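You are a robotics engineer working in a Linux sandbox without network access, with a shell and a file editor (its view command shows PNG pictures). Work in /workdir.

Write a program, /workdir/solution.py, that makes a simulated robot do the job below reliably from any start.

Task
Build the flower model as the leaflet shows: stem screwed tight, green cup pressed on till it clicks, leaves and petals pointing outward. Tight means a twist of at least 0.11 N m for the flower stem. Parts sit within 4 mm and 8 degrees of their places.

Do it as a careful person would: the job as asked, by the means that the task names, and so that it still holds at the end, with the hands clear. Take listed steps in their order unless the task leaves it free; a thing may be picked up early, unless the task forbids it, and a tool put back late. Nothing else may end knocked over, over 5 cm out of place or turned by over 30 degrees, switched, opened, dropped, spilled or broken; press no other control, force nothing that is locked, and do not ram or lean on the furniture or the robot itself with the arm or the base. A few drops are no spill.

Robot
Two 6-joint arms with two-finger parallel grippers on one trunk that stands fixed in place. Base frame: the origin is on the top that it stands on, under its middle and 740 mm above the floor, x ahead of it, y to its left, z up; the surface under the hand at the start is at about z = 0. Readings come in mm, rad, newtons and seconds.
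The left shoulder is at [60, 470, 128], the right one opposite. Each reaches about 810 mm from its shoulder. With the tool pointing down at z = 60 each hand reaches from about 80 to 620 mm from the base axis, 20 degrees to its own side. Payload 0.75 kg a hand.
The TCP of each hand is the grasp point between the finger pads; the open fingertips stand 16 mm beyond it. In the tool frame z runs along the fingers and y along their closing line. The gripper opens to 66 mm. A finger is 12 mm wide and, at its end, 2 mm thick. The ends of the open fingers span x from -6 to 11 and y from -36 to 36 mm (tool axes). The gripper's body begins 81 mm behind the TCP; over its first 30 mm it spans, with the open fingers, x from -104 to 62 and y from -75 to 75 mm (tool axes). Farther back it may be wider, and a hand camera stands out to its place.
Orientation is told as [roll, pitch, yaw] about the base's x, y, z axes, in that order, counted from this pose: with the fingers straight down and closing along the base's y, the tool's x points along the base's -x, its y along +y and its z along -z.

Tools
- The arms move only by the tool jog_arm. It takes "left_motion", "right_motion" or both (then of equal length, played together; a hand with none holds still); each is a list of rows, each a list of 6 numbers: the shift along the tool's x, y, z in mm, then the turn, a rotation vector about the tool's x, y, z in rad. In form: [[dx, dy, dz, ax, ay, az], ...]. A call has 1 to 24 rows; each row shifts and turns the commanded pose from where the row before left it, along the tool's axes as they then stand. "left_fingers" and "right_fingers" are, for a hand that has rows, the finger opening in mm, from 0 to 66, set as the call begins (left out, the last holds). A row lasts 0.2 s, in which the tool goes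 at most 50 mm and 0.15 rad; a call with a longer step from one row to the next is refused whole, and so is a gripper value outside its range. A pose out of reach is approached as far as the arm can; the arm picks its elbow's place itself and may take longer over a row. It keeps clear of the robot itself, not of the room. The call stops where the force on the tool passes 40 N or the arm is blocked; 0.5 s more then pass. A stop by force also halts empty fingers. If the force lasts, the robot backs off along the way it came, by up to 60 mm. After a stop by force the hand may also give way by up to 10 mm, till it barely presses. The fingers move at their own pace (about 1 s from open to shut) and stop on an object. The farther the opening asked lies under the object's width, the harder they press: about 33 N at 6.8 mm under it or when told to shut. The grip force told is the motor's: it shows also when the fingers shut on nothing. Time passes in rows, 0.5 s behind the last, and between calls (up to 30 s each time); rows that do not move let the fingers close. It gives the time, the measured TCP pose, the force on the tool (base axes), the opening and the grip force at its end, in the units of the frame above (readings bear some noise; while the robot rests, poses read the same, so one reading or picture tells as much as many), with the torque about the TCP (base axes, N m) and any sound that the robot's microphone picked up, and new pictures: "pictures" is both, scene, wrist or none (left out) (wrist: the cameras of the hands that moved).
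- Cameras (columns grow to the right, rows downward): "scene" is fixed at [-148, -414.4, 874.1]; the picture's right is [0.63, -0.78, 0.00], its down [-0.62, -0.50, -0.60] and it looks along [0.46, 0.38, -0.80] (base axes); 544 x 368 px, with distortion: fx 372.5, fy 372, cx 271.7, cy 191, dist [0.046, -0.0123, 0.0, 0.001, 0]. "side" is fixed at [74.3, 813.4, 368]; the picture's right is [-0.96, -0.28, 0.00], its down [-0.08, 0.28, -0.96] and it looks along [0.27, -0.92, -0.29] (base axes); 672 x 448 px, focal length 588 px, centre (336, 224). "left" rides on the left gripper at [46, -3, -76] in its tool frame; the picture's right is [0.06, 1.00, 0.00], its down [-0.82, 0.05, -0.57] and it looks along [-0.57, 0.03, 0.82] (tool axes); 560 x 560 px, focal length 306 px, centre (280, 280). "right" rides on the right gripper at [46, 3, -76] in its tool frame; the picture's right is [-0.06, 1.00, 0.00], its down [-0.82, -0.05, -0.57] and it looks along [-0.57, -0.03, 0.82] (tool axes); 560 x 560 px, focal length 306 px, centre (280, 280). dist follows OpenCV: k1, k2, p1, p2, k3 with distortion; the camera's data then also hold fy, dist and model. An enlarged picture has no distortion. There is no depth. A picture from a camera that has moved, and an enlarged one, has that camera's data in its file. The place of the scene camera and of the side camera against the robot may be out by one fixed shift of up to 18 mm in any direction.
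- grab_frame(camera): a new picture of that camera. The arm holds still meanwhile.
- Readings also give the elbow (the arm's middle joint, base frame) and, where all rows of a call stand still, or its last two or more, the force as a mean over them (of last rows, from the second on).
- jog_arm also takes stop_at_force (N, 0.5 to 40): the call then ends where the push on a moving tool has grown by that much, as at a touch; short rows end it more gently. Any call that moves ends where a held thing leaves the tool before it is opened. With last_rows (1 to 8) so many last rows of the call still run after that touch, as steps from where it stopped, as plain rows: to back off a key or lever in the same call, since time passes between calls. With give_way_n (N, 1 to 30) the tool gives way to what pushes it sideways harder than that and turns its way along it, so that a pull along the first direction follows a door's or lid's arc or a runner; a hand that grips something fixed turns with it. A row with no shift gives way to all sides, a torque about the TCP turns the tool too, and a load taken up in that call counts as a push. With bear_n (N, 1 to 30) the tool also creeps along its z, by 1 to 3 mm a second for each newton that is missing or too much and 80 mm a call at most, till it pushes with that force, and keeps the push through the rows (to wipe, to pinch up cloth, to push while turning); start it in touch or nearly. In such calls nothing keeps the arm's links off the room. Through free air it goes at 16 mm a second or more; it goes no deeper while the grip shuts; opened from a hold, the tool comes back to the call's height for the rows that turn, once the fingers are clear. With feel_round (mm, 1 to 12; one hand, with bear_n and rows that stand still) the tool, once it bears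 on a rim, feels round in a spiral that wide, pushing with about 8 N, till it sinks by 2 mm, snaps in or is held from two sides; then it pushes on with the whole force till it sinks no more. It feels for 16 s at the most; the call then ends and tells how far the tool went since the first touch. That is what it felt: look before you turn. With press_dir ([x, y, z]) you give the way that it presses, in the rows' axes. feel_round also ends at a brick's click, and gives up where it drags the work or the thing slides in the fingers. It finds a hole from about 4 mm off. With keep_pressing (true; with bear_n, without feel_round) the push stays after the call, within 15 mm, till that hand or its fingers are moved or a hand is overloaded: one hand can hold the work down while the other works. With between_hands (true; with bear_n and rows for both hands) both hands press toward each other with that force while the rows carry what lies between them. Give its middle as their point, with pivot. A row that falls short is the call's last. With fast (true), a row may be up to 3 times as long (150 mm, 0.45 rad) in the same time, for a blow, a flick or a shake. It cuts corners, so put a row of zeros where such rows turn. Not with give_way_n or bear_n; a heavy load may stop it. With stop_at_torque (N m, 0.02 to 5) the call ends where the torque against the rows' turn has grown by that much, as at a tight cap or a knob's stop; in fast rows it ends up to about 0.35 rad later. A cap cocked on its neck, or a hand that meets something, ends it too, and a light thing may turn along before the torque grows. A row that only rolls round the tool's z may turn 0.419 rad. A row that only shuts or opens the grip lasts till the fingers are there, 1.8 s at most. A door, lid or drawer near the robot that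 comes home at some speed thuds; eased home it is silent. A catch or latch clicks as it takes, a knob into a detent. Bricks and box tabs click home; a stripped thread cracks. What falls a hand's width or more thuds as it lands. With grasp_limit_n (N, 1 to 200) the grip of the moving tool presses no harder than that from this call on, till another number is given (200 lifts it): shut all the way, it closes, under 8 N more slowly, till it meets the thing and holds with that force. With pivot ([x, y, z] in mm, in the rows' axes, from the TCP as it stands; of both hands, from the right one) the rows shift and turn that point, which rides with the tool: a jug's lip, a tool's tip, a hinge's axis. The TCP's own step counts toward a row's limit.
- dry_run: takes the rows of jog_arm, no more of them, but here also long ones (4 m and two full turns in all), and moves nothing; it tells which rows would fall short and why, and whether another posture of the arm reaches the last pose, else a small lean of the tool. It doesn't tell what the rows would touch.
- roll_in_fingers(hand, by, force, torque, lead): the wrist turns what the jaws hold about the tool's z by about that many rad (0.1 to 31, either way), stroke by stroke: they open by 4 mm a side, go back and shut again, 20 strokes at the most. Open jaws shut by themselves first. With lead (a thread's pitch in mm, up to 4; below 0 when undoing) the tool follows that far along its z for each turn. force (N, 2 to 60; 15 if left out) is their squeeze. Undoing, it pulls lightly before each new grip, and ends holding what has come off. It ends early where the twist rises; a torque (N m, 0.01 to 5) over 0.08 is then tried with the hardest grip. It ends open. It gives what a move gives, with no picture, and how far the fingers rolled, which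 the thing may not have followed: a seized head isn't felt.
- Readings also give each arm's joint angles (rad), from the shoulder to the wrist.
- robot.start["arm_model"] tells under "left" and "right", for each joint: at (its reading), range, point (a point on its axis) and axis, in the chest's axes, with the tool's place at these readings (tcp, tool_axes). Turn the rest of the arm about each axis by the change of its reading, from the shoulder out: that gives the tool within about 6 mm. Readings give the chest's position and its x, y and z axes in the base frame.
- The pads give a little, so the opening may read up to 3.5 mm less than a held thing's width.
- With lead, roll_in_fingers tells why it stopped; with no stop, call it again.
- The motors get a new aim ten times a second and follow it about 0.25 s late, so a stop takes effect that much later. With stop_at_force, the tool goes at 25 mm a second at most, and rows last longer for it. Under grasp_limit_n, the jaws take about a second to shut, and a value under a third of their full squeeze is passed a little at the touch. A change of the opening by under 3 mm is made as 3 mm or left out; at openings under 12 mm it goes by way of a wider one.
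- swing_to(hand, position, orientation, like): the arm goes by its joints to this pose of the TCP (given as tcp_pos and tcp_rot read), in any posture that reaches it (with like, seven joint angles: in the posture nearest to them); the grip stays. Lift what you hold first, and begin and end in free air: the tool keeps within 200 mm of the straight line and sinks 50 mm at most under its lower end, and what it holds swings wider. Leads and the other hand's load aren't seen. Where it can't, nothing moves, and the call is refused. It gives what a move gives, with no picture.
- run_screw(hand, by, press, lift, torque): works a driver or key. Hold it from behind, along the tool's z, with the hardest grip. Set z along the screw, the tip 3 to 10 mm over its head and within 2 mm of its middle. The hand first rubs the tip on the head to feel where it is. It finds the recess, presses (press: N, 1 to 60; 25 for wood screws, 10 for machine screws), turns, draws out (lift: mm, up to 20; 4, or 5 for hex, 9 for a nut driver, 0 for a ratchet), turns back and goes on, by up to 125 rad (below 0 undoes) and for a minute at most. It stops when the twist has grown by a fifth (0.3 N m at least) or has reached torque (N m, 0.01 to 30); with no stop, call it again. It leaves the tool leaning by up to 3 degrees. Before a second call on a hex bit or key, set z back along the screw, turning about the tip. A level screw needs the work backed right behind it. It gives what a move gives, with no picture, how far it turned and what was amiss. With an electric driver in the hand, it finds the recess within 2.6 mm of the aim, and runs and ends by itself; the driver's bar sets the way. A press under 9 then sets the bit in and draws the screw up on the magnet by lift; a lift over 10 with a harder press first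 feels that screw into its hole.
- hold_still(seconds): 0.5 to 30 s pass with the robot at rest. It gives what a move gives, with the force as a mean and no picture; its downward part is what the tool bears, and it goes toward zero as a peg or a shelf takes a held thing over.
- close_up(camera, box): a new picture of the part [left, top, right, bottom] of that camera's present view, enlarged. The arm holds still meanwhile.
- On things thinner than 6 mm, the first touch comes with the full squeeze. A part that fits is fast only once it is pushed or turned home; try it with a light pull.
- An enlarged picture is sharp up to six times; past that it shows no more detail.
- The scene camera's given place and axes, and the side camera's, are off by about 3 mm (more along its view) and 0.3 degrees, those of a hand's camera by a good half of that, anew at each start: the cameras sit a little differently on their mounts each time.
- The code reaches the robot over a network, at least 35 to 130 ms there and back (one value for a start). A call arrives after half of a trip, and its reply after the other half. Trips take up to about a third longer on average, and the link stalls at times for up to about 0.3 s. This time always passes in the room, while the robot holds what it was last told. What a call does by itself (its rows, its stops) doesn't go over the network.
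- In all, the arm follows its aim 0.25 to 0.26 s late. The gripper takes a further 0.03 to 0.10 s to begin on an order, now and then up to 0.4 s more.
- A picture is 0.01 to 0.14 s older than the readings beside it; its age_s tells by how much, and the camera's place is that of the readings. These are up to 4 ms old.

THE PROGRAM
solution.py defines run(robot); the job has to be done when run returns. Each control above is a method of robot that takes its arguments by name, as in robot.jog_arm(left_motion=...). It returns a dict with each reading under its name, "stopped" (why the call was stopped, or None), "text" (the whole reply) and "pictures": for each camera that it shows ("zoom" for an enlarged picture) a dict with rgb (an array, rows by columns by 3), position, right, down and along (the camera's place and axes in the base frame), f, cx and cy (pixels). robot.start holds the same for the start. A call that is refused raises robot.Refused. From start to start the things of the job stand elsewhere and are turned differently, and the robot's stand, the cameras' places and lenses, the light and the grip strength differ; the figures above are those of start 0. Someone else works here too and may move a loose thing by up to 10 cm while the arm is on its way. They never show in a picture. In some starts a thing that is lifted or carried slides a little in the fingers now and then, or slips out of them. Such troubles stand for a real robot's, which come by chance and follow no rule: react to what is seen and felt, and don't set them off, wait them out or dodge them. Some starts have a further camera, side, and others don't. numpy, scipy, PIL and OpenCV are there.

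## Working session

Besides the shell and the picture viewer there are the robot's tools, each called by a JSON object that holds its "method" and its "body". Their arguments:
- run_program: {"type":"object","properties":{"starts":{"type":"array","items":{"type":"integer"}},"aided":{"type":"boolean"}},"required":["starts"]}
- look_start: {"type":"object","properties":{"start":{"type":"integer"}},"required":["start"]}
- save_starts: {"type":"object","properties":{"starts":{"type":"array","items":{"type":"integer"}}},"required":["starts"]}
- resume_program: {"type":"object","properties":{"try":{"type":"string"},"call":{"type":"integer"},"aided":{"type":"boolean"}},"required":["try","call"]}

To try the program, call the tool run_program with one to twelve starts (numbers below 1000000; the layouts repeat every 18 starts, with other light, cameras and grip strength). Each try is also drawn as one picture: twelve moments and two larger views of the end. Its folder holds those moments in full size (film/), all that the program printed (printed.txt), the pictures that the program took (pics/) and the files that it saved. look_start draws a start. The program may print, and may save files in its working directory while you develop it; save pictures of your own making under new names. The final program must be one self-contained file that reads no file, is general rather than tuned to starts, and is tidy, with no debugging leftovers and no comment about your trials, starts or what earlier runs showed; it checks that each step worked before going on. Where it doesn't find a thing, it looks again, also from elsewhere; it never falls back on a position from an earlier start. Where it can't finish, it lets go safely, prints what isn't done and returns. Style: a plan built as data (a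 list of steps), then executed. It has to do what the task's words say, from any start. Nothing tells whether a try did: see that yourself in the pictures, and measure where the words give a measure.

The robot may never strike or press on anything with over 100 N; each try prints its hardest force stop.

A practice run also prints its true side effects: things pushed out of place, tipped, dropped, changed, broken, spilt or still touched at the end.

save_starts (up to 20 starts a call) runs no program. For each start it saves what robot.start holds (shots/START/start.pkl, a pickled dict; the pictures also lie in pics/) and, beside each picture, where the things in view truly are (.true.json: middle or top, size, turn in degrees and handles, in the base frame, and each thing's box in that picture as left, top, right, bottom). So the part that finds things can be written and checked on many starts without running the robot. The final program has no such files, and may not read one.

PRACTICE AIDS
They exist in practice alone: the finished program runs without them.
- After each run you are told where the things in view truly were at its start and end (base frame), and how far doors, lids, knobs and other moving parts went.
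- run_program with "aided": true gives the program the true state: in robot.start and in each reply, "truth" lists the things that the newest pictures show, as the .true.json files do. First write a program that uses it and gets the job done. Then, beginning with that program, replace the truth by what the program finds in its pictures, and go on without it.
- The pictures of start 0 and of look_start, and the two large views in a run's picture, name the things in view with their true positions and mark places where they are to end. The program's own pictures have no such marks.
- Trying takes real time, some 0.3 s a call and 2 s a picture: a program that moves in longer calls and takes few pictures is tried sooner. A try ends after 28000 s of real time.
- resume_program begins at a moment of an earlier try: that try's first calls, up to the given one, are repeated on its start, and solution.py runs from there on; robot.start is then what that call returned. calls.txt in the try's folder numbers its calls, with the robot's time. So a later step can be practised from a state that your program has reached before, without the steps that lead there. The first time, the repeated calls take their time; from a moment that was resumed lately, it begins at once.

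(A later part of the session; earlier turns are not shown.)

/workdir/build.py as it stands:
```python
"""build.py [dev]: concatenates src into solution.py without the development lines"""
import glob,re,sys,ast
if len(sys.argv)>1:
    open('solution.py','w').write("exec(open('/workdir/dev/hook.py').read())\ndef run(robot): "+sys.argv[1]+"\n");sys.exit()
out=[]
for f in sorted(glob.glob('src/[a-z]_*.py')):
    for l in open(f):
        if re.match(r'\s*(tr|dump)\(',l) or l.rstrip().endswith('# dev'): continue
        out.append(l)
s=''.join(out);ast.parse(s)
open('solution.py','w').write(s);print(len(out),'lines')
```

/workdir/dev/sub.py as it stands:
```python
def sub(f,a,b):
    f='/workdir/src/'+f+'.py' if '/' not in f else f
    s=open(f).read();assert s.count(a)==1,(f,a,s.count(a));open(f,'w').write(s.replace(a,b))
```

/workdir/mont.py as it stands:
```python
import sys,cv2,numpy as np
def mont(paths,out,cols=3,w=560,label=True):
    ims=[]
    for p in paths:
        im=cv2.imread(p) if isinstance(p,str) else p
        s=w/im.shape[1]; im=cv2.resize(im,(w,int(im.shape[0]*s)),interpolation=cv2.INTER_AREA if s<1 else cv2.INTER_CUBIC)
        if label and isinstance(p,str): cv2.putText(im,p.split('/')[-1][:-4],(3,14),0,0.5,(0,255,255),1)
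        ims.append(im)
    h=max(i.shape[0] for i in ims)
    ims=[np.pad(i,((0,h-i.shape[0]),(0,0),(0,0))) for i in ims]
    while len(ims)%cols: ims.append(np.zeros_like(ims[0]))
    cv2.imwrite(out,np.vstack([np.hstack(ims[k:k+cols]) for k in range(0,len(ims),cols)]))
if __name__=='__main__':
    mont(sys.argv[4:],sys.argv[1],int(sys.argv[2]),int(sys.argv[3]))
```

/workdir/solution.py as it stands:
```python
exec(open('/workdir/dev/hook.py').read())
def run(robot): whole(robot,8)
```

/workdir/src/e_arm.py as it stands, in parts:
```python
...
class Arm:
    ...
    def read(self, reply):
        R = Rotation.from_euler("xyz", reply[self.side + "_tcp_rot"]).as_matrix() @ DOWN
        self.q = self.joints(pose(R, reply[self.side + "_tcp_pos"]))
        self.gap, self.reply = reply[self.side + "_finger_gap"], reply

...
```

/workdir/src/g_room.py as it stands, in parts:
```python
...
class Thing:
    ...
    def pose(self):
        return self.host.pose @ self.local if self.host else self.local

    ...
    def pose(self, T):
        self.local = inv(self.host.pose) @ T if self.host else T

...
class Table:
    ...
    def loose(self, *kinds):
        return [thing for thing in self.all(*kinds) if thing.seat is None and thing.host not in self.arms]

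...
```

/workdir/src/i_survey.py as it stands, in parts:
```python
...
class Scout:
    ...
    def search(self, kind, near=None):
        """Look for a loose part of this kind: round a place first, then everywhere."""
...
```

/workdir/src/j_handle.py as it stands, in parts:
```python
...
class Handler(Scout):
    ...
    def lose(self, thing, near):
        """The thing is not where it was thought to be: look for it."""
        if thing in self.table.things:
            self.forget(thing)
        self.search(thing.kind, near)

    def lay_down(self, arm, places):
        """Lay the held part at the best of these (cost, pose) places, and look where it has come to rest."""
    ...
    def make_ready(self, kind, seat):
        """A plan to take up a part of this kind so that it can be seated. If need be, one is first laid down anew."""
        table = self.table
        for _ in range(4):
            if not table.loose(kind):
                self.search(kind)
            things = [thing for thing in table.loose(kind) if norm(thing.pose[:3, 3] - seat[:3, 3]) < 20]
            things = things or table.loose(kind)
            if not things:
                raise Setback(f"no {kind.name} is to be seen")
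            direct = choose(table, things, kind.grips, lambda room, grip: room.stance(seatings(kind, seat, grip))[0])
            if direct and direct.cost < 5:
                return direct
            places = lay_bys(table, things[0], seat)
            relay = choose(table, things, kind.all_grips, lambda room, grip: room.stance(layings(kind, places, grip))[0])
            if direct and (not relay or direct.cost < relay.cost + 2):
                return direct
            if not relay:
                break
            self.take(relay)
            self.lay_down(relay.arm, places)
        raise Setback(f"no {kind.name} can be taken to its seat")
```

```bash
cd /workdir && cat src/k_build.py
```

```text
# ----------------------------------------------------------------------------
# Building.
# ----------------------------------------------------------------------------
FEELING = (1.2, 1.2, 2.4, 3.6)  # the rings on which a hole is felt for
SNUG, TIGHT = 0.11, 0.2  # N m as read, of which about 0.05 is the wrist's friction


class Builder(Handler):
    def look_round(self):
        if not self.table.one(BASE):
            self.get_bearings()
        self.survey()

    def doubt(self, arm, T, host, point):
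        """How uncertain a point of the host would be after a look from T."""
        lens = arm.robot.start["pictures"][arm.side]
        held = self.table.held(arm)
        picture = Picture(lens, T @ arm.mount)
        screens = [(finger_shape(arm.gap), T), *self.table.shapes(host, held)]
        screens += [(held.kind.shape, T @ held.local)] if held else []
        line = outline(picture, host.kind.bare, host.pose, joined([picture.triangles(*s) for s in screens]), 80)
        if line is None or len(line.uv) < 25:
            return math.inf
        J = edge_rows(picture, host.pose, line.points, line.normals)[1]
        H = belief(host.pose, (6, 6, 2), np.array([1, 1, 5]) * DEG) + J.T @ J * 0.1
        A = np.c_[np.eye(3), np.cross(np.eye(3), point).T]
        return math.sqrt(np.trace(A @ np.linalg.solve(H, A.T)))

    def sight_host(self, arm, host):
        self.bearings.loosen(host, (2, 2, 0.3), (2, 2, 2) if host.kind is CUP else (0.15, 0.15, 1.5))
        return self.sight(arm, host)

    def view_host(self, arm, host, point, tool):
        """Look at the host from near this pose, past the fingers and what they hold."""
        room, views = Room(self.table, arm), []
        ahead, aside = unit(np.cross(tool[:3, 1], -Z)), tool[:3, 1]
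        offsets = [x * ahead + y * aside + z * Z for x in (0, -45, -90, -140, 50) for z in (0, 30, 70, 120)
                   for y in (0, 55, -55, 100, -100, 150, -150, 200, -200)]
        for offset in sorted(offsets, key=norm):
            q, cost = arm.solve(shift(offset) @ tool), norm(offset) / 120
            if len(views) >= 2 and cost > min(view[0] for view in views):
                break
            if arm.room(q) > 0.03 and room.whole(q, arm.gap) > (14 if offset.any() else 3):
                cost += self.doubt(arm, shift(offset) @ tool, host, point)
                views += [(cost, offset)] if cost < math.inf else []
        for cost, offset in sorted(views, key=lambda view: view[0])[:2]:
            tr("view", round(cost, 2), offset.round())
            self.go(arm, shift(offset) @ tool)
            if self.sight_host(arm, host):
                return
        self.find_again(host)
        raise Setback(f"the {host.kind.name} is not where it was")

    def next_seat(self, kind):
        """The free seat that is farthest from the parts."""
        host, taken = self.table.one(host_of(kind)), [thing.seat for thing in self.table.seated(kind)]
        shoulder = self.arms[kind is not PETAL].shoulder
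        return host, max((k for k in range(kind.count) if k not in taken),
                         key=lambda k: norm((host.pose @ seats(kind)[k])[:3, 3] - shoulder))

    def seating(self, arm, kind, seat, grip):
        """The tool's pose over the seat, and the part's turn on it."""
        _, option = Room(self.table, arm).stance(seatings(kind, seat, grip), 0.04)
        if option is None:
            raise Setback(f"the {kind.name} sits wrongly in the fingers")
        return shift(option[2]) @ option[1], option[4]

    def fit_parts(self, kind, count):
        while len(self.table.seated(kind)) < count:
            self.fit_part(kind)

    def fit_part(self, kind):
        """Take a part, unless a hand has one already, and seat it."""
        host, number = self.next_seat(kind)
        seat = seats(kind)[number]
        over = lambda arm, grip: self.seating(arm, kind, host.pose @ seat, grip)
        for arm in self.arms:
            thing = self.table.held(arm)
            if thing and (len(thing.tries) > 1 or thing.kind is not kind or not Room(self.table, arm).stance(
                    seatings(kind, host.pose @ seat, self.grip_of(arm)), 0.04)[1]):
                self.lay_down(arm, lay_bys(self.table, thing, host.pose @ seat))
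        arm, seen = next(filter(self.table.held, self.arms), None), False
        if arm is None:
            plan = self.make_ready(kind, host.pose @ seat)
            arm, seen = plan.arm, kind is CUP
            if seen:  # once it is in the hand, the cup hides the base
                self.view_host(arm, host, seat[:3, 3], over(arm, plan.grip)[0])
            self.take(plan)
        self.table.held(arm).tries.append(over(arm, self.grip_of(arm))[0])
        for radius in FEELING:
            if not seen:
                self.view_host(arm, host, seat[:3, 3], over(arm, self.grip_of(arm))[0])
            self.examine_at(arm, over(arm, self.grip_of(arm))[0])
            (tool, spin), seen = over(arm, self.grip_of(arm)), False
            self.go(arm, tool)
            if self.insert(arm, host, seat @ spin, radius):
                return self.release(arm, host, number, seat @ spin)
        raise Setback(f"the {kind.name} does not find its hole")

    def insert(self, arm, host, seat, radius):
        """Bring the held part's tip to its hole, feel round for it under a light push, and push the part home.
        Tells whether it went in; if not, it is lifted off again."""
        thing = self.table.held(arm)
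        kind, depth, tip = thing.kind, thing.kind.depth, Z * thing.kind.shape.points[:, 2].min()
        tool = lambda xy, z: host.pose @ seat @ shift(*xy, z) @ inv(thing.local)
        place = lambda: put(inv(host.pose @ seat) @ thing.pose, tip) - tip
        middle, down = np.zeros(2), {STEM: 5, CUP: 6}.get(kind, 1.5)

        def push(point, steps, goal):
            """Push toward each (place, force) in turn till the part is down to this height. Tells whether it is."""
            pushes = arm.bear(point, [(tool(xy, place()[2]), force) for xy, force in steps])
            return place()[2] < goal or any(place()[2] < goal for _ in pushes)

        for z in (9, 6, 3):
            self.steer(arm, tool(middle, depth + z), 3)
        tr("over", radius, place().round(1))
        if place()[2] > depth + 0.7 and not arm.move(tool(middle, depth - 2), 2, free=False):
            raise Setback(f"the {kind.name} met something: {arm.reply['stopped']}")
        tr("   lower", place().round(1), arm.reply[arm.side + "_ft_force"], arm.gap)
        ring = [radius * np.array([math.cos(a), math.sin(a)]) for a in np.arange(0, 6.2, 0.9 / radius)]
        steps = [(middle, force) for force in (1, 2, 3, 3, *(6, 9, 12, 14) * (kind is CUP))] + [(xy, 3) for xy in ring]
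        entered = push(put(thing.local, tip), steps, depth - (4.5 if kind is CUP else 3.5))
        if entered:
            push(TIPS - 5 * Z, [(place()[:2], force) for force in (3, 3, 3, 4, 5, 6, 7)], down)
        home = entered and place()[2] < down + 4
        tr("   height", entered, round(place()[2], 1))
        arm.move(arm.pose, free=False)
        if not home:
            self.steer(arm, shift(0, 0, depth + 12 - place()[2]) @ arm.pose, 4)
        return home

    def release(self, arm, host, number, seat):
        """Let go of a part that is in its seat, and see that it stays there."""
        thing, room = self.table.held(arm), Room(self.table, arm)
        opening = next((gap for gap in (thing.width + 18, thing.width + 13) if min(
            room.hand(shift(0, 0, z) @ arm.pose, gap) for z in (8, 20, 35)) > 5), thing.width + 8)
        self.let_go(arm, opening, Z * 35)
        thing.host, thing.local, thing.seat, thing.tries = host, seat, number, []
        self.check_seat(arm, thing)

    def sits(self, thing, T, give):
        """Whether a part that is seen at T is in its seat, or at least on its way in."""
        kind = thing.kind
        miss = gap_between(nearest_turn(kind, thing.host.pose @ seats(kind)[thing.seat], T), T)
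        tr("SEATED", kind.name, (miss * [1, 1, 1, 57, 57, 57]).round(1))
        miss = miss / give
        return (norm(miss[:2]) < (5 if kind is CUP else 3.5) and norm(miss[3:5]) < 7.5 * DEG
                and miss[2] < (10 if kind in (STEM, CUP) and not thing.fast else 3)
                and (not kind.period or abs(miss[5]) < 5 * DEG))

    def check_seat(self, arm, thing, give=1.0):
        """Look at a seated part, if need be from other sides. One that is seen to be out counts as loose again.
        give widens the bounds, for a look from afar."""
        seen, gone = None, False
        for look in (None, *CLOSE_LOOKS[:3]):
            if look and not (self.try_going(arm, gaze(arm, thing.middle, 250, *look)) and self.sight_host(arm, thing.host)):
                continue
            picture = arm.look(put(thing.pose, thing.kind.shape.points), 10)
            found = self.spot(arm, thing, 3, picture)
            if found and self.sits(thing, found.pose, give):
                thing.pose = thing.pose if thing.kind is STEM else found.pose
                return
            seen, gone = found or seen, gone or self.in_sight(picture, thing)
        if seen or gone:
            thing.attach(None)
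            thing.seat, thing.fast = None, False
            if seen:
                thing.pose = seen.pose
            else:
                self.lose(thing, thing.middle)
            raise Setback(f"the {thing.kind.name} is not in its seat")

    def screw(self):
        """Turn the stem stroke by stroke in a light grip, which slips once it is down; then tighten it twice."""
        self.fit_parts(STEM, 1)
        base, stem = self.table.one(BASE), self.table.one(STEM)
        arm = min(self.arms, key=lambda each: norm(each.shoulder - base.middle))
        at = lambda roll, z=85: tool_pose(base.pose[:3, 3] + z * Z, heading(base.middle - arm.shoulder) - roll)
        beside = lambda: at(0, 105) @ shift(55, 0, 0)
        if arm.room(arm.solve(at(0))) < -0.12:
            raise Setback("the base is too far away")

        def twist_to(roll, readings=1):
            """Turn, pressing down so that the base does not turn along. Gives the twist."""
            q = arm.solve(at(roll, (arm.pose[2, 3] - base.pose[2, 3] - 1).clip(70, 85)))
            if not arm.follow([q] * 3, push=arm.bend(-Z * 7, np.zeros(3))):
                raise Setback(f"the turn was stopped: {arm.reply['stopped']}")
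            tr("   twist", round(roll, 2), arm.reply[arm.side + "_moment"][2], arm.reply[arm.side + "_grasp_force"], arm.reply[arm.side + "_ft_force"][2], round(arm.pose[2, 3] - base.pose[2, 3], 1))
            return arm.twist(readings)

        def tighten(roll):
            """Turn on by small steps in the full grip. Tells whether the twist grew to tight."""
            arm.jog([[0] * 6] * 2, 0, grasp_limit_n=200)
            most = 0.0
            for step in range(1, 17):
                most = max(most, twist_to(roll + 0.022 * step, 3))
                tr("   most", round(most, 3))
                if most >= TIGHT or step >= 3 and most < SNUG:
                    break
            return most >= TIGHT

        self.go(arm, beside(), 34)
        self.view_host(arm, base, 85 * Z, beside())
        self.go(arm, beside())
        self.steer(arm, at(0), 10)
        tight = 0
        try:
            for _ in range(14):
                arm.follow([arm.solve(at(-2.2))])
                arm.settle(at(-2.2), 0.7)
                arm.fingers(0, grasp_limit_n=15)
                rolls = (roll for roll in np.linspace(-2.2, 2.0, 6)[1:] if twist_to(roll) > SNUG)
                roll = -2.2 if tight else next(rolls, None)
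                tight = tight + 1 if roll is not None and tighten(roll) else 0
                if tight == 2:
                    break
                arm.move(arm.pose, free=False)
                arm.fingers(34)
        finally:
            arm.move(arm.pose, free=False)
            arm.fingers(34)
            arm.follow([arm.solve(at(0))])
            self.steer(arm, beside(), 12)
        self.bearings.loosen(base, (1, 1, 0.1), (0.1, 0.1, 10))
        self.view_host(arm, base, 85 * Z, beside())
        found = self.spot(arm, stem, 3)
        tr("SCREWED", tight, found and show(inv(base.pose) @ found.pose))
        if tight < 2 or found and (inv(base.pose) @ found.pose)[2, 3] > 3:
            raise Setback("the stem is not tight")
        stem.fast = True

    def press(self):
        """Press the cup home with the fingertips on its boss, steering them so that it does not cock."""
        self.fit_parts(CUP, 1)
        base, cup, edge = self.table.one(BASE), self.table.one(CUP), TIPS + 4 * X

        def stance(arm):
            top, outward = put(cup.pose, Z * BOSS), heading(cup.middle - arm.shoulder)
            return Room(self.table, arm, cup).stance(
                ((lean / 15) ** 2, tool_pose(top, outward, lean * DEG) @ shift(-edge), Z * 30, 13) for lean in range(4, 45, 3))

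        arm = min(self.arms, key=lambda each: stance(each)[0])
        for _ in range(2):
            if stance(arm)[1] is None:
                raise Setback("the cup is out of reach")
            tool = stance(arm)[1][1]
            self.go(arm, shift(0, 0, 30) @ tool, 13)
            if not self.sight(arm, cup, 4):
                self.check_seat(arm, cup)
        for z in (20, 8, 4):
            self.steer(arm, shift(0, 0, z) @ tool, 4)
        arm.move(shift(0, 0, -2) @ tool, 2, free=False)
        over_stem = shift((put(cup.pose, Z * (2 - CUP_FOOT)) - put(tool, edge)) * [1, 1, 0]) @ tool
        clicked = lambda: any(each.clicked for each in self.arms)
        for _ in arm.bear(edge, [(over_stem, force) for force in range(3, 46, 3)]):
            if clicked():
                break
        arm.move(arm.pose, free=False)
        self.steer(arm, shift(0, 0, 30) @ tool, 8)
        if not clicked():
            cup.tries.append(tool)
            home = self.sight(arm, cup, 5) and (inv(base.pose) @ cup.pose)[2, 3] < CUP_TOP + 2.5
            if len(cup.tries) < 3 or not home:
                raise Setback("the cup has not clicked")
        cup.pose, cup.fast = nearest_turn(CUP, base.pose @ seats(CUP)[0], cup.pose), True
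        self.sight(arm, cup, 5)
        self.bearings.unmark(base)
        self.bearings.mark(cup, (1.5, 1.5, 1), (1, 1, 1))

    def recover(self, setbacks):
        """Take stock after a setback."""
        stopped = any(arm.reply.get("stopped") for arm in self.arms)
        for arm in self.arms:
            thing = self.table.held(arm)
            if thing and not self.holds(arm):
                arm.fingers(34)
                self.lose(thing, thing.middle)
                stopped = False
        if stopped or setbacks % 3 == 0:
            self.look_again()

    def inspect(self):
        """Look at every part once more. What has come out is put back."""
        for kinds in ((LEAF,), (PETAL, PISTIL, STAMEN)):
            for kind in kinds:
                self.fit_parts(kind, kind.count)
            host = self.table.one(host_of(kinds[0]))
            arm = min(self.arms, key=lambda each: norm(each.shoulder - host.middle))
            looks = [(350, 0, 45), (350, 0, 30)] if host.kind is BASE else [(280, *look) for look in CLOSE_LOOKS]
            if any(self.try_going(arm, gaze(arm, host.pose[:3, 3], *look)) and self.sight_host(arm, host)
                   for look in looks):
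                for thing in self.table.seated(*kinds):
                    self.check_seat(arm, thing, 2)

    def withdraw(self):
        """Lay down what the hands hold, and take them clear."""
        for arm in self.arms:
            thing = self.table.held(arm)
            if thing and self.holds(arm):
                places = [(0, T) for T, _ in zip(free_places(Room(self.table, arm), thing.kind), range(200))]
                self.lay_down(arm, places + on_end(thing, places))
            self.go(arm, view_pose(arm, HOME), 66)
```

```bash
cd /workdir && cat src/c_parts.py && grep -n "leaf" runs/068_start38/trace.txt | head -20; cat runs/068_start38/printed.txt
```

```text
# ----------------------------------------------------------------------------
# The kit. A part's origin is where it sits on its seat; z is up, x is along a blade.
# ----------------------------------------------------------------------------
def slot_mark(T):
    return moved(T, decal(oblong(3.3, 7.3, 0.02), "hole"))


def base_shapes():
    body = lathe([(65, -BASE_THICK), (65.7, -3), (65.1, -0.8), (63.5, 0)], "slate", n=48)
    stud = lathe([(3.9, 0), (3.9, 11), (3.1, 12)], "steel")
    label = moved(shift(47, 0, 0), decal(oblong(6.05, 26.05, 0.1), "label"))
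    return Shape(body, stud, label, *map(slot_mark, LEAF_SEATS)), Shape(label)


def tray_shape():
    holders = [(x, y, 17, 12) for x, y in ((-85, 356), (0, 356), (85, 356), (-45, 236), (45, 236), (50, -265.5),
                                           (115, -265.5))] + [(-28, -291, 14, 14), (-93, -250, 11, 100.5)]
    return Shape(decal(oblong(*TRAY_HALF, 0), "felt"),
                 loft([oblong(*(TRAY_HALF + 5), z) for z in (-TRAY_TOP, -0.1)], "blank"),
                 *(moved(shift(x, y, 0), loft([oblong(hx, hy, z) for z in (0, 15)], "wood"))
                   for x, y, hx, hy in holders))


def cup_shape():
    fifth = ((63.0, 0), (62.55, 18), (75.8, 34.3), (76.5, 36), (75.8, 37.7), (62.55, 54))
    rim = np.array([rot(Z * (72 * k + a) * DEG) @ X * r for k in range(5) for r, a in fifth])
    return Shape(loft([rim - 15 * Z, rim], "green side", ("green side", "green")),
                 lathe([(16, -CUP_FOOT), (16, -23), (60, -15.1)], "blank"),
                 lathe([(14, 0), (14, BOSS)], "blank", ("blank", "lime"), 24),
                 decal(circle(5.3, BOSS + 0.02), "hole"), *map(slot_mark, PETAL_SEATS),
                 *(moved(T, decal(circle(3.3, 0.02, 16), "hole")) for T in STAMEN_SEATS))


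def bladed_shapes(stations, block_paint, blade_paint):
    """A block with a tab and a blade. Stations are x, z and half width."""
    block = loft([oblong(4 + r, 7 + r, z, r) for r, z in ((0.5, 0.1), (1.5, 0.7), (2, 2), (2, 17), (1.5, 18.3),
                                                          (0.5, 18.9))], block_paint)
    across = np.linspace(-1, 1, 7)
    tops = [np.c_[np.full(7, x), w * across, z + 0.007 * (w * across) ** 2] for x, z, w in stations]
    blade = loft([np.vstack([top - 2.7 * Z, top[::-1]]) for top in tops], blade_paint)
    tab = loft([oblong(2.7, 6.8, z) for z in (-14, 0.5)], block_paint)
    bare = Shape(block, blade)
    return Shape(block, blade, tab), bare, bare


def turned_shapes(profile, paints, *firsts):
    """A round part: whole, and from each of these points of its profile on."""
    return [Shape(lathe(profile[k:], paints[k:])) for k in (0, *firsts)]


def finger_shape(gap):
    pieces = []
    for side in (1, -1):
        rings = []
        for z, back, front, inner, outer in ((-62, -29.7, 23.2, 7.9, 39.5), (16, -1.4, 8.45, -0.05, 2.15)):
            low, high = sorted((side * (gap / 2 + inner), side * (gap / 2 + outer)))
            rings.append([[front, high, z], [back, high, z], [back, low, z], [front, low, z]])
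        pieces.append(loft(rings, "finger", ("blank", "finger")))
        pieces.append(moved(shift(14, side * (gap / 2 + 42), 0),
                            loft([oblong(14, 30, z) for z in (-66, -47)], "blank")))
    return Shape(*pieces)


def grip(z, yaw=0.0, lean=0.0, x=0.0):
    """The tool's pose in a part's frame, with the middle of the fingertips at (x, 0, z). Angles are degrees."""
    return tool_pose([x, 0, z], yaw * DEG, lean * DEG) @ shift(-TIPS)


def blade_grips(behind, over):
    """On the block's sides, the camera behind the block or over the blade. The hand leans toward the blade by these."""
    return [Grip(grip(5 + 0.15 * max(out - 10, 0), yaw, out if yaw else -out, -0.1 * max(out - 5, 0)), 14.0,
                 0.6 * bool(yaw) + (out / 30) ** 2) for yaw, outward in ((0, behind), (180, over)) for out in outward]


def awkward_grips():
    """From behind on the block of a blade that lies on its back; on the neck of one whose block is out of reach."""
    return ([Grip(grip(13, yaw, -lean if yaw else lean), 14.0, 6 + (lean - 140) / 10 + bool(yaw))
             for yaw in (0, 180) for lean in range(140, 165, 4)]
            + [Grip(grip(z, yaw, out if yaw else -out, x), width, 4 + x / 5 + (out / 40) ** 2)
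               for x, z, width in ((4, 11, 17), (13, 12, 25), (21, 16, 34)) for yaw in (0, 180)
               for out in range(-60, 31, 10)])


def round_grips(z, width, leans, cost=0.0, yaws=(0,)):
    return [Grip(grip(z + (z < 5) * 5.5 * math.sin(lean * DEG), yaw, lean), width, cost + (lean / 35) ** 2 + 0.3 * (lean < 0))
            for lean in leans for yaw in yaws]


class Kind:
    """bare: the shape without what a seat hides. patch: the piece that has the telling paint.
    depth: how far it sinks into or onto its seat. period: the turn about z after which it is the same, or 0.
    rests: roll and pitch (degrees) in which it may be found, and how high its lowest point is then.
    grips: those by which it can be seated. other_grips only serve to lay it down anew."""

    def __init__(self, name, count, shapes, paint, depth, period, rests, grips=(), other_grips=()):
        self.name, self.count, self.paint, self.depth, self.period = name, count, paint, depth, period
        self.shape, self.bare, self.patch = shapes
        self.rests, self.grips, self.all_grips = rests, grips, [*grips, *other_grips]
        self.spins = [turn(Z, a * DEG) for a in range(0, 360, period or 15)]
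        self.cloud = self.shape.cloud(5.0 if self.shape.radius < 100 else 12.0)


Grip = namedtuple("Grip", "tool width cost")
TIPS = np.array([3.5, 0, 16])
TRAY_HALF = np.array([149.5, 375])
TRAY_TOP, BASE_THICK, STEM_SHOULDER, CUP_FOOT, BOSS = 8.0, 24.0, 105.0, 36.5, 14.5
STEM_FOOT, BLOCK_WIDTH, SOFT = 0.3, 18.0, 0.75
LEVEL_LEANS = (70, 85, 100, -70, -85, -100)
CUP_TOP = STEM_FOOT + STEM_SHOULDER + CUP_FOOT
LEAF_SEATS = [turn(Z, a * DEG) @ shift(40, 0, 0) for a in (70, -70)]
PETAL_SEATS = [turn(Z, 72 * k * DEG) @ shift(51, 0, 0) for k in range(5)]
STAMEN_SEATS = [turn(Z, (72 * k + 36) * DEG) @ shift(34, 0, 0) for k in range(5)]

TRAY = Kind("tray", 1, [tray_shape()] * 3, "felt", 0, 360, ())
BOARD = Kind("leaflet", 1, [Shape(moved(turn(Y, -60 * DEG) @ shift(153, 0, 0), decal(oblong(153, 212, 0), "paper")))] * 3,
             "paper", 0, 360, ())
BASE = Kind("base", 1, [base_shapes()[k] for k in (0, 0, 1)], "label", 0, 360, [(0, 0, 0)])
CUP = Kind("cup", 1, [cup_shape()] * 3, "green", 12, 72, [(0, 0, 0), (0, 22, 0)],
           round_grips(1.5, 28, (0, 10, 20, 30), yaws=range(0, 72, 12)))
STEM = Kind("stem", 1, turned_shapes([(13, 0), (13, 21), (9.5, 41.5), (9, STEM_SHOULDER), (5, STEM_SHOULDER + 0.01),
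                                      (5, 116), (4, 117)], ["green"] * 6, 0, 0), "green", 12, 0,
            [(0, 0, 0), (0, 92, 0)], round_grips(65, 18.5, (0, 15, 30, 45, 55)), round_grips(50, 18.5, LEVEL_LEANS))
LEAF = Kind("leaf", 2, bladed_shapes(
    [(5.5, 13.3, 8.1), (12.5, 18.1, 10.2), (19.6, 22.6, 13.9), (27.6, 27.4, 18.2), (36.4, 32.3, 21.3),
     (45.1, 36.9, 22.0), (54.0, 41.1, 20.9), (62.9, 44.8, 18.5), (71.6, 48.2, 14.9), (80.5, 51.1, 10.0),
     (87.6, 53.1, 5.0), (93.7, 54.7, 0.5)], "green", "green"), "green", 14, 360,
    [(0, 3, 1), (0, 35, 0), (45, 30, 0), (-45, 30, 0), (180, -24, 0), (84, -15, 0), (-84, -15, 0)],
    blade_grips((20, 25), (4, 9, 14, 20, 25)), blade_grips(range(-75, 26, 15), range(-75, 26, 15)) + awkward_grips())
PETAL = Kind("petal", 5, bladed_shapes(
    [(5.5, 12.9, 7.9), (13.5, 16.5, 10.5), (21.7, 20.0, 15.0), (29.7, 23.1, 20.2), (37.7, 25.9, 24.9),
     (45.8, 28.6, 28.7), (53.8, 31.0, 30.8), (62.0, 33.1, 30.8), (68.3, 34.5, 28.9), (74.0, 35.7, 25.6),
     (78.8, 36.6, 20.9), (82.8, 37.3, 14.6), (85.3, 37.6, 7.7), (86.1, 37.7, 2.1)], "magenta", "pink"), "pink", 14, 360,
    [(0, 3, 1), (0, 26, 0), (40, 22, 0), (-40, 22, 0), (180, -18, 0), (84, -20, 0), (-84, -20, 0)],
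    blade_grips(range(-40, 21, 10), range(-40, 21, 10)),
    blade_grips(range(-70, 21, 15), range(-70, 21, 15)) + awkward_grips())
PISTIL = Kind("pistil", 1, turned_shapes(
    [(4, -14), (5, -13), (5, 0), (8, 0.01), (12.2, 5.3), (13, 15), (9, 24), (4, 30), (4, 48.7), (8, 52.7), (8, 61.8),
     (5.4, 64)], ["lime"] * 11, 3, 0), "lime", 14, 0, [(0, 0, 0), (0, 96, 0)],
    round_grips(7, 26, (0, 15, 30, 40, 50, 58, -15, -30, -40, -50)),
    round_grips(12, 26, LEVEL_LEANS) + round_grips(57, 16, LEVEL_LEANS, 5))
STAMEN = Kind("stamen", 5, turned_shapes(
    [(2, -14), (3, -13), (3, 0), (5.2, 0.01), (5.2, 2.9), (2.8, 2.91), (2.8, 36), (6.4, 38.5), (6.8, 45), (6.45, 52.2),
     (3, 56)], ["cream"] * 6 + ["yellow"] * 4, 3, 6), "yellow", 14, 0, [(0, 0, 1), (0, 89, 0)],
    round_grips(40, 13.6, (0, 10, 20, 30, 40, 50, -15, -30, -45)) + round_grips(45, 13.6, (5, 15, 45, 52, 58, -40, -52), 1),
    round_grips(45, 13.6, LEVEL_LEANS) + round_grips(14, 5.6, LEVEL_LEANS, 5))
STALK = Shape(*(moved(T, (shape.points, shape.faces, shape.paint))
                for T, shape in ((np.eye(4), BASE.shape), (shift(0, 0, STEM_FOOT), STEM.shape))))
26:49  fit spot leaf 0.71 246 [ 321.3 -336.9   26. ] tilt 138.1 d [ 0.6 -0.8 -2.7] [-4.1 -0.7 -2.2]
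27:50  fit spot leaf 0.97 290 [ 464.3 -196.1   21.8] tilt 3.9 d [-0.8 -3.5  3.4] [1.4 0.9 1.4]
47:76  fit find_furniture leaflet 0.37 848 [561.9  13.1   1.2] tilt 0.1 d [12.2 13.1  1.2] [ 0.1 -0.   0.6]
48:76  fit find_furniture leaflet 0.75 737 [560.6  84.3   2.2] tilt 0.2 d [11.  34.3  2.2] [ 0.1 -0.1  0.5]
121:220  fit spot leaf 1.00 277 [ 464.3 -197.7   22.9] tilt 3.1 d [ 1.5 -0.   1.2] [ 0.2 -0.8 -0.8]
122:223  fit spot leaf 0.98 276 [ 464.6 -197.8   22.3] tilt 3.0 d [ 0.1  0.3 -0.6] [-0.1 -0.1 -0.1]
123:228 TAKE leaf right cost 1.7 lean 3 off [-0.4  1.3 -0.9 -0.1  0.1  0.3] gap 12.3
129:239  fit spot leaf 0.90 243 [  64.1 -200.2   10.8] tilt 34.9 d [ 0.4 -0.5 -1.3] [-1.2  0.1 -0.4]
130:243  fit spot leaf 0.99 194 [  62.6 -203.7   12.1] tilt 35.3 d [-3.8 -0.7 -1.1] [0.6 0.3 0. ]
131:246  fit spot leaf 0.98 208 [  62.3 -203.6   12.4] tilt 35.3 d [-0.3  0.3  0.1] [0.2 0.1 0.1]
132:248 TAKE leaf left cost 1.4 lean 49 off [ 0.  -0.1 -0.6 -0.2 -0.   0.4] gap 12.3
150:272  fit spot leaf 1.00 241 [278.4 138.2  31.9] tilt 3.9 d [-0.3  0.4 -0.3] [-0.1  4.1 -0. ]
151:272 SEATED leaf [-0.3  0.4 -0.3 -0.1  4.  -0. ]
152:272 STATE put in leaf 1
153:272 SETBACK no leaf can be taken to its seat
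155:272 SETBACK no leaf can be taken to its seat
157:272 SETBACK no leaf can be taken to its seat
159:289 SETBACK no leaf can be taken to its seat
161:289 SETBACK no leaf can be taken to its seat
163:289 SETBACK no leaf can be taken to its seat
put in leaf 2: no leaf can be taken to its seat
put in leaf 2: no leaf can be taken to its seat
put in leaf 2: no leaf can be taken to its seat
put in leaf 2: no leaf can be taken to its seat
put in leaf 2: no leaf can be taken to its seat
put in leaf 2: no leaf can be taken to its seat
put in leaf 2: no leaf can be taken to its seat
put in leaf 2: no leaf can be taken to its seat
Not done: put in leaf 2; set the cup on the stem; press the cup till it clicks; put in petal 1; put in petal 2; put in petal 3; put in petal 4; put in petal 5; put in the pistil; put in stamen 1; put in stamen 2; put in stamen 3; put in stamen 4; put in stamen 5; check the flower
```

```bash
cd /workdir && cat > /tmp/e.py <<'EOF'
exec(open('dev/sub.py').read())
sub('j_handle','''        table = self.table
        for _ in range(4):
            if not table.loose(kind):''','''        table = self.table
        for thing in table.loose(kind):
            if kind in (LEAF, PETAL) and thing.pose[2, 2] < 0.7:  # few lie so: make sure from close by
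                self.lose(thing, thing.middle)
        for _ in range(4):
            if not table.loose(kind):''')
sub('j_handle','''            self.lay_down(relay.arm, places)
        raise''','''            self.lay_down(relay.arm, places)
        for thing in table.loose(kind):
            self.lose(thing, thing.middle)
        raise''')
EOF
python3 /tmp/e.py && python3 build.py "go_on(robot,'068_start38',272,'leaf 2',1,4)"; cat dev/sum.sh; sed -n 1,60p runs/068_start36/printed.txt; grep -n "" runs/068_start36/trace.txt | sed -n '/^[0-9]*:2[7-9][0-9] /p;/^[0-9]*:3[0-4][0-9] /p' | cut -c1-170 | head -70
```

```text
#!/bin/bash
# sum.sh run : compact summary
R=/workdir/runs/$1
grep -E "TAKE|SETBACK|SEATED|SCREWED|STATE|over " $R/trace.txt | awk '/ over /{n++;next} /SEATED/{printf "%s pokes %d\n",$0,n;n=0;next} /STATE setback/{next} {print}' | sed 's/  */ /g' | cut -c1-${2:-110}
grep -E "heard|stopped in|out of reach" $R/calls.log | sed 's/ {.*gap [0-9. ]*|//' | cut -c1-200 | head -12
put in leaf 2: the leaf is not in its seat
put in leaf 2: the leaf sits wrongly in the fingers
The flower is built.
141:270    lower [-1.4  0.3 12.4] [0.9, -0.6, 3.0] 12.3
142:271    bear 1 [0. 0. 0.] [-0.7 -0.7 -0.9] [5.2, -6.8, -1.2] None
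143:272    bear 2 [0.3 0.3 0. ] [-0.2 -0.2 -1.4] [6.4, -9.8, 0.5] None
144:273    bear 3 [0.4 0.4 0. ] [-0.4  0.2 -2.2] [6.2, -8.9, -0.1] None
145:274    bear 3 [0. 0. 0.] [ 0.2  0.2 -0.8] [2.0, -4.8, -2.0] None
146:275    bear 3 [-0.1 -0.1  0. ] [-1.1  0.3 -2.2] [6.1, -9.6, -0.3] None
147:276    bear 3 [ 0.3 -0.2  0. ] [-1.2  0.3 -2.4] [2.9, -4.8, -1.1] None
148:277    bear 4 [ 0.8 -0.3  0. ] [-1.   0.3 -2.2] [5.1, -6.4, -0.7] None
149:278    bear 5 [ 1.2 -0.5  0. ] [-0.3  0.2 -8.9] [-0.4, -0.2, 2.6] None
150:278    height True 1.3
151:282  fit spot leaf 1.00 245 [351.6  25.8  31.9] tilt 3.8 d [-0.2  0.6 -0.3] [ 0.2  4.1 -0.3]
152:282 SEATED leaf [-0.2  0.6 -0.3  0.2  4.1 -0.3]
153:282 STATE put in leaf 1
154:287  fit spot leaf 0.99 218 [ 459.9 -294.2   22.8] tilt 1.8 d [-2.9  1.6  4.6] [-0.4 -1.7 -0.9]
155:290  fit spot leaf 1.00 259 [ 459.7 -294.3   22.2] tilt 1.9 d [ 0.1 -0.3 -0.6] [-0.4 -0.  -0.1]
156:293 TAKE leaf right cost 7.9 lean 27 off [-0.3 -0.3  0.1 -0.  -0.1  0.1] gap 12.5
157:295  fit in_fingers held 0.65 54 [ 459.8 -291.1   41.1] tilt 1.2 d [0.3 0.1 0.2] [-0. -1. -0.]
158:295  fit in_fingers held 0.97 56 [ 459.6 -296.7   36.8] tilt 1.7 d [2.8 0.  0.9] [-0.  -3.5  0. ]
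159:295 EXAMINED 0 0.97 56 [ 6.   0.  -3.9 -0.  -3.4  0. ] True
160:295 view 1.11 [ 13. -43.   0.]
161:298  fit spot stalk 0.83 265 [337.7 -11.8  32.7] tilt 0.6 d [ 1.  -0.6  0.7] [-0.1  0.8 -0.5]
162:300  fit in_fingers held 0.99 52 [350.5 -48.7  58.8] tilt 0.4 d [-0.6 -0.   0.1] [ 0.  -0.3 -0. ]
163:300 EXAMINED 0 0.99 52 [-0.6 -0.   0.1  0.  -0.3 -0. ] True
164:304 over 1.2 [ 0.5 -0.4 17.3]
165:305    lower [ 0.1 -0.4 12.7] [1.6, 1.4, 2.9] 12.3
166:306    bear 1 [0. 0. 0.] [ 0.1 -0.  -2.3] [-5.8, -7.1, -0.3] None
167:307    bear 3 [0. 0. 0.] [-0.9 -1.6 -3. ] [0.3, 1.3, 2.9] None
168:308    bear 3 [0.4 0.6 0. ] [ 0.9 -1.3 -3.9] [2.0, -0.3, 3.0] None
169:309    bear 3 [0.  1.2 0. ] [ 0.1 -1.6 -9. ] [-0.5, -0.9, 2.4] None
170:309    height True 1.4
171:313  fit spot leaf 0.94 284 [349.3 -51.   35.8] tilt 4.9 d [ 0.8 -0.7  3.7] [-0.4  4.8 -0.2]
172:313 SEATED leaf [ 0.8 -0.7  3.7 -0.4  4.7 -0.2]
173:315  fit spot stalk 0.76 183 [338.  -10.7  32.2] tilt 0.3 d [-0.2  1.1 -0. ] [-0.3  0.1  0.1]
174:316  fit spot leaf 0.94 278 [348.9 -49.7  37.7] tilt 6.3 d [ 0.5 -0.9  5.5] [-0.3  6.3 -0.6]
175:316 SEATED leaf [ 0.5 -0.9  5.5 -0.3  6.3 -0.6]
176:318  fit spot stalk 0.80 185 [337.7 -10.8  32.2] tilt 0.3 d [-0.2 -0.1  0. ] [-0.2 -0.2  0.1]
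177:319  fit spot leaf 0.97 282 [349.3 -50.5  37.6] tilt 6.1 d [ 1.4 -0.6  5.3] [0.4 6.1 0.2]
178:319 SEATED leaf [ 1.4 -0.6  5.3  0.4  6.1  0.2]
179:321  fit spot stalk 0.72 193 [337.4 -11.1  32.2] tilt 0.1 d [-0.3 -0.4  0.1] [0.2 0.1 0. ]
180:322  fit spot leaf 0.97 282 [349.2 -50.4  37. ] tilt 6.0 d [ 1.  -0.3  4.9] [-0.3  5.9 -0.4]
181:322 SEATED leaf [ 1.  -0.3  4.9 -0.3  5.9 -0.4]
182:322 SETBACK the leaf is not in its seat
183:322 STATE setback
184:325  fit spot leaf 0.93 260 [349.5 -51.   36.8] tilt 6.0 d [ 0.6  0.2 -0.2] [0.2 0.  0.1]
185:328  fit spot leaf 0.95 283 [349.2 -51.   37.1] tilt 6.2 d [-0.1 -0.4  0.3] [-0.3  0.2 -0.2]
186:330 TAKE leaf right cost 1.1 lean 26 off [-0.4 -0.4  0.1  0.1  0.  -0.1] gap 17.7
187:332  fit in_fingers held 0.69 68 [349.1 -48.8  55.8] tilt 6.1 d [ 0.1  0.  -0. ] [ 0.  -0.1 -0. ]
188:332  fit in_fingers held 0.72 69 [349.  -48.9  55.7] tilt 6.2 d [ 0.2 -0.2 -0. ] [-0.  -0.1  0.1]
189:332  fit in_fingers held 0.99 64 [349.9 -51.3  55.1] tilt 6.8 d [ 2.7  0.1 -0.4] [ 0.1  0.6 -0.1]
190:332 EXAMINED 0 0.99 64 [ 2.7  0.1 -0.4  0.1  0.6 -0.1] True
191:332 view 1.05 [ 13. -43.   0.]
192:334  fit spot stalk 0.80 267 [337.7 -11.5  32.4] tilt 0.1 d [ 0.4 -0.2  0.3] [-0.1 -0.1 -0.3]
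193:336  fit in_fingers held 0.30 68 [347.1 -49.   58.4] tilt 0.7 d [-0.6  0.1 -0. ] [-0.1  0.5  0.1]
194:336  fit in_fingers held 0.98 72 [346.8 -48.8  58.3] tilt 4.8 d [-0.9 -0.1 -0.2] [-0.1  4.5  0.2]
195:336 EXAMINED 0 0.98 72 [-0.9 -0.1 -0.2 -0.1  4.5  0.2] True
196:336 SETBACK the leaf sits wrongly in the fingers
197:336 STATE setback
198:340  fit in_fingers held 0.02 71 [ 154.8 -193.9   37.4] tilt 34.7 d [-0.1 -0.1 -0. ] [ 0. -0. -0.]
199:340  fit in_fingers held 1.00 90 [ 156.2 -194.6   37.2] tilt 40.3 d [-1.2  0.2 -1.1] [ 0.2  5.6 -0.2]
200:340 EXAMINED 0 1.0 90 [-1.2  0.2 -1.1  0.2  5.6 -0.2] True
201:347  fit spot leaf 0.93 250 [  67.1 -141.    10.1] tilt 33.2 d [ 1.   0.4 -3.4] [-0.5 -1.7 -0.2]
```

{"method": "resume_program", "body": {"try": "068_start38", "call": 272}}

```text
start 38: the program ran to its end; ended at 504 s after 65 calls; force stops 0; side effects: none; picture: runs/069_start38/film.png
truly, at the start (base frame, mm): flower model base middle [289.0, 104.0, 26.0], turned -88.0 degrees; model petal middle [181.0, 284.0, 8.0], turned 15.0 degrees; model petal middle [321.0, 423.0, 10.0], turned -93.0 degrees; model petal middle [430.0, 384.0, 35.0], turned -90.0 degrees; model petal middle [300.0, 264.0, 35.0], turned -90.0 degrees; model petal middle [390.0, 264.0, 35.0], turned -90.0 degrees; model leaf middle [460.0, -240.0, 41.0], turned -90.0 degrees; model leaf middle [355.0, -308.0, 7.0], turned 41.0 degrees; model stamen middle [253.0, -95.0, 44.0], turned -90.0 degrees; model stamen middle [253.0, -137.0, 44.0], turned -90.0 degrees; model stamen middle [253.0, -179.0, 44.0], turned -90.0 degrees; model stamen middle [253.0, -221.0, 44.0], turned -90.0 degrees; model stamen middle [253.0, -263.0, 44.0], turned -90.0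 degrees; model pistil middle [244.0, -45.0, 47.0], turned 159.0 degrees; flower stem middle [305.0, -130.0, 67.0], turned -90.0 degrees; sepal cup middle [406.0, -68.0, 34.0], turned 1.0 degrees
truly, at the end (base frame, mm): flower model base middle [289.0, 104.0, 26.0], turned -88.0 degrees; model petal middle [181.0, 284.0, 8.0], turned 15.0 degrees; model petal middle [321.0, 423.0, 10.0], turned -93.0 degrees; model petal middle [430.0, 384.0, 35.0], turned -90.0 degrees; model petal middle [300.0, 264.0, 35.0], turned -90.0 degrees; model petal middle [390.0, 264.0, 35.0], turned -90.0 degrees; model leaf middle [257.0, 183.0, 50.0], turned 112.0 degrees; model leaf middle [263.0, 22.0, 50.0], turned -108.0 degrees; model stamen middle [253.0, -95.0, 44.0], turned -90.0 degrees; model stamen middle [253.0, -137.0, 44.0], turned -90.0 degrees; model stamen middle [253.0, -179.0, 44.0], turned -90.0 degrees; model stamen middle [253.0, -221.0, 44.0], turned -90.0 degrees; model stamen middle [253.0, -263.0, 44.0], turned -90.0 degrees; model pistil middle [244.0, -45.0, 47.0], turned 159.0 degrees; flower stem middle [289.0, 104.0, 91.0], turned -91.0 degrees; sepal cup middle [406.0, -69.0, 34.0], turned 1.0 degrees
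```

```bash
cd /workdir && cat dev/env.py; cat dev/t_stamen3.py | head -40; ls runs/068_start36/ex* | head -8; rm -f v/*; python3 mont.py v/a.png 3 500 runs/068_start36/o0295_held.jpg runs/068_start36/o0300_held.jpg runs/068_start36/o0290_leaf.jpg
```

```text
"""development harness: loads src, wraps the robot with a log, saves overlays"""
import sys,glob,pickle,os,time,json
for _f in sorted(glob.glob('/workdir/src/[a-z]_*.py')): exec(compile(open(_f).read(),_f,'exec'))
np.set_printoptions(precision=2,suppress=True,linewidth=170)
class Logged:
    def __init__(s,robot,start=None):
        s.r=robot;s.start=start or robot.start;s.n=0;s.h='left';s.Refused=robot.Refused;s.f=open('calls.log','w')
    def __getattr__(s,name):
        def f(**kw):
            r=getattr(s.r,name)(**kw);s.n+=1
            short={k:(len(v) if 'motion' in k else v) for k,v in kw.items()}
            extra=[l for l in r['text'].split('\n') if not l.startswith(('left_','right_','chest','time','left joints','right joints'))]
            h='left' if 'left_motion' in kw or kw.get('hand')=='left' else 'right' if 'right_motion' in kw or 'hand' in kw else s.h;s.h=h
            s.f.write(f"{s.n} t={r.get('time')} {name} {short} "+(f"pos {r[h+'_tcp_pos']} F {r[h+'_ft_force']} M {r[h+'_moment']} gap {r[h+'_finger_gap']} {r[h+'_grasp_force']}" if h+'_tcp_pos' in r else '')+(f" | {' | '.join(extra)}" if name not in('close_up','grab_frame') else '')+'\n');s.f.flush()
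            return r
        return f
def overlay(p,items,name=None,scale=1):
    im=cv2.resize(np.clip(p.rgb,0,255).astype(np.uint8)[...,::-1].copy(),None,fx=scale,fy=scale,interpolation=cv2.INTER_CUBIC)
    for it in items:
        sh,T=it[:2]
        scr=joined([p.triangles(*o) for o in p.screens]) if p.screens else None
        l=outline(p,sh,T,scr,150)
        if l is None: continue
        for u in l.uv: cv2.circle(im,tuple(((u*scale-0.5)*16).astype(int)),10,it[2] if len(it)>2 else (255,255,0),-1,cv2.LINE_AA,4)
    if name: cv2.imwrite(name,im)
    return im
def show(T): return f'{T[:3,3].round(1)} {(rotvec(T)/DEG).round(1)}'
exec(open('/workdir/dev/t_plan.py').read().split("if __name__")[0])
for st in map(int,sys.argv[1:]):
    tb=world(st);base=tb.one(BASE);arm=tb.arms[1]
    for kind in(STEM,LEAF,CUP,PETAL,PISTIL):
        for th,seat in zip(tb.all(kind),seats(kind)): th.host=base if kind in(STEM,LEAF,CUP) else tb.one(CUP);th.local=seat;th.seat=0
    cup=tb.one(CUP);s=''
    for seat in sorted(seats(STAMEN),key=lambda S:-norm((cup.pose@S)[:3,3]-arm.shoulder)):
        S=cup.pose@seat;h=choose(tb,tb.loose(STAMEN),STAMEN.grips,lambda room,g:room.stance(seatings(STAMEN,S,g))[0])
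        if not h: s+=' | None';th=tb.loose(STAMEN)[0]
        else:
            room=Room(tb,h.arm);c,o=room.stance(seatings(STAMEN,S,h.grip));th=h.thing
            s+=' | %s %4.1f l%2.0f z%.0f cl%2.0f/%2.0f r%.2f'%(h.arm.side[0],h.cost,math.acos(-o[1][2,2])/DEG,put(h.grip.tool,TIPS)[2],Room(tb,h.arm,th).hand(h.tool,h.opening,True),room.hand(o[1],o[3],True),min(h.arm.room(h.arm.solve(T)) for T in(h.tool,o[1])))
        th.host=cup;th.local=seat;th.seat=0
    print('%2d'%st,s[:130])
runs/068_start36/ex0084.pkl
runs/068_start36/ex0089.pkl
runs/068_start36/ex0232.pkl
runs/068_start36/ex0237.pkl
runs/068_start36/ex0260.pkl
runs/068_start36/ex0265.pkl
runs/068_start36/ex0295.pkl
runs/068_start36/ex0300.pkl
```

View /workdir/v/a.png

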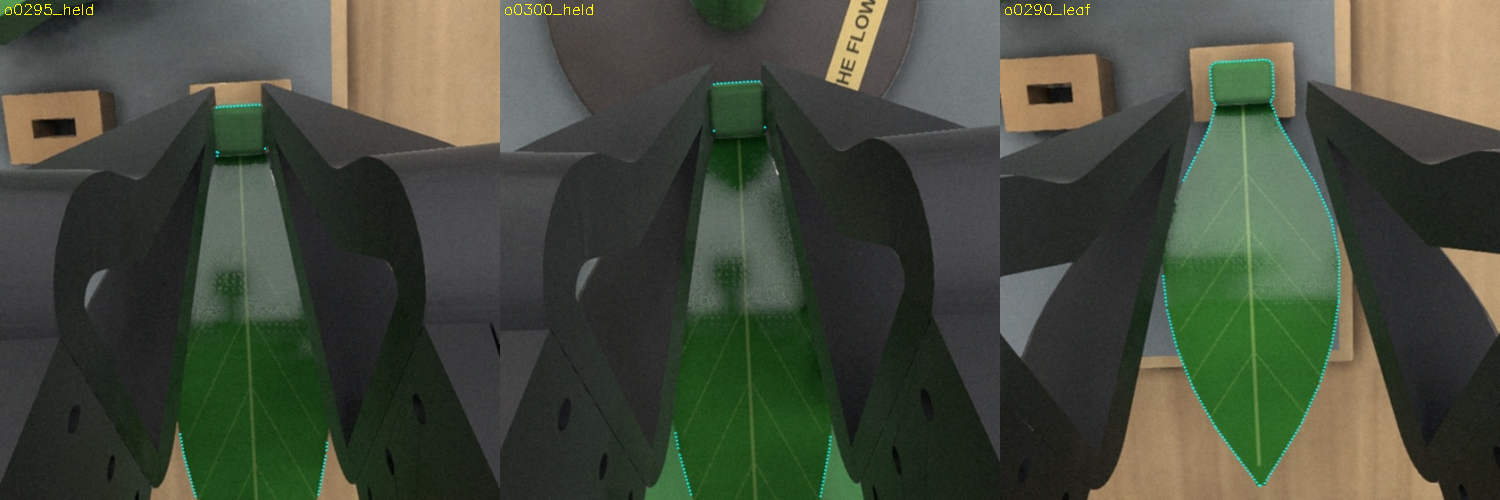

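```bash
cd /workdir && sed -n '/def bear/,/def twist/p' src/e_arm.py; python3 - <<'EOF'
import glob,re,numpy as np,collections
d=collections.defaultdict(list)
for f in glob.glob('runs/06[48]*/trace.txt'):
    last=None
    for l in open(f):
        if 'height True' in l: last=float(l.split()[-1]);n=0
        m=re.search(r'SEATED (\w+) \[(.*)\]',l)
        if m and last is not None:
            v=[float(x) for x in m[2].split()];d[m[1]].append((last,v[2],f[5:16]));last=None
for k,v in d.items():
    a=np.array([x[:2] for x in v]);print(k,len(v),'believed',np.percentile(a[:,0],[0,10,50,90,100]).round(1),'seen',np.percentile(a[:,1],[0,10,50,90,100]).round(1),[x for x in v if x[1]>2 and k not in('stem','cup')])
EOF
```

```text
    def bear(self, point, pushes):
        """Push down with a point of the tool by each (pose, force) in turn, and yield after each.
        The point is steered over its place in that pose."""
        aside, drift, level = np.zeros(3), np.zeros(3), math.inf
        for T, force in pushes:
            aside -= 0.4 * drift * [1, 1, 0]
            level = min(level, put(self.pose, point)[2] - 1)
            lower = shift(0, 0, level - put(T, point)[2]) @ T
            if not self.move(lower, 2, free=False, push=self.bend(aside - Z * force, point)):
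                return
            drift = put(self.pose, point) - put(T, point)
            tr("   bear", force, aside.round(1), drift.round(1), self.reply[self.side + "_ft_force"], self.reply.get("heard"))
            yield force

    def twist(self, readings=1):
stem 16 believed [4.2 4.3 4.8 5.  5.2] seen [3.9 4.  4.4 5.  5.3] []
leaf 32 believed [-1.4 -0.5  0.4  1.4  1.9] seen [-1.3 -0.9 -0.4 -0.   3.7] [(1.4, 3.7, '068_start36')]
cup 15 believed [4.5 4.6 5.6 6.9 7.1] seen [4.7 4.8 5.5 6.9 7.6] []
petal 75 believed [-1.5 -0.9  0.3  1.2  3.8] seen [-1.7 -0.8  0.3  1.2  2.4] [(-0.2, 2.4, '064_start33')]
pistil 15 believed [-0.8 -0.5  0.3  1.3  4.3] seen [-1.2 -0.7  0.   0.4  0.5] []
stamen 70 believed [-1.6 -0.5  0.6  1.1  1.5] seen [-1.8 -0.2  0.8  1.4  1.9] []
```

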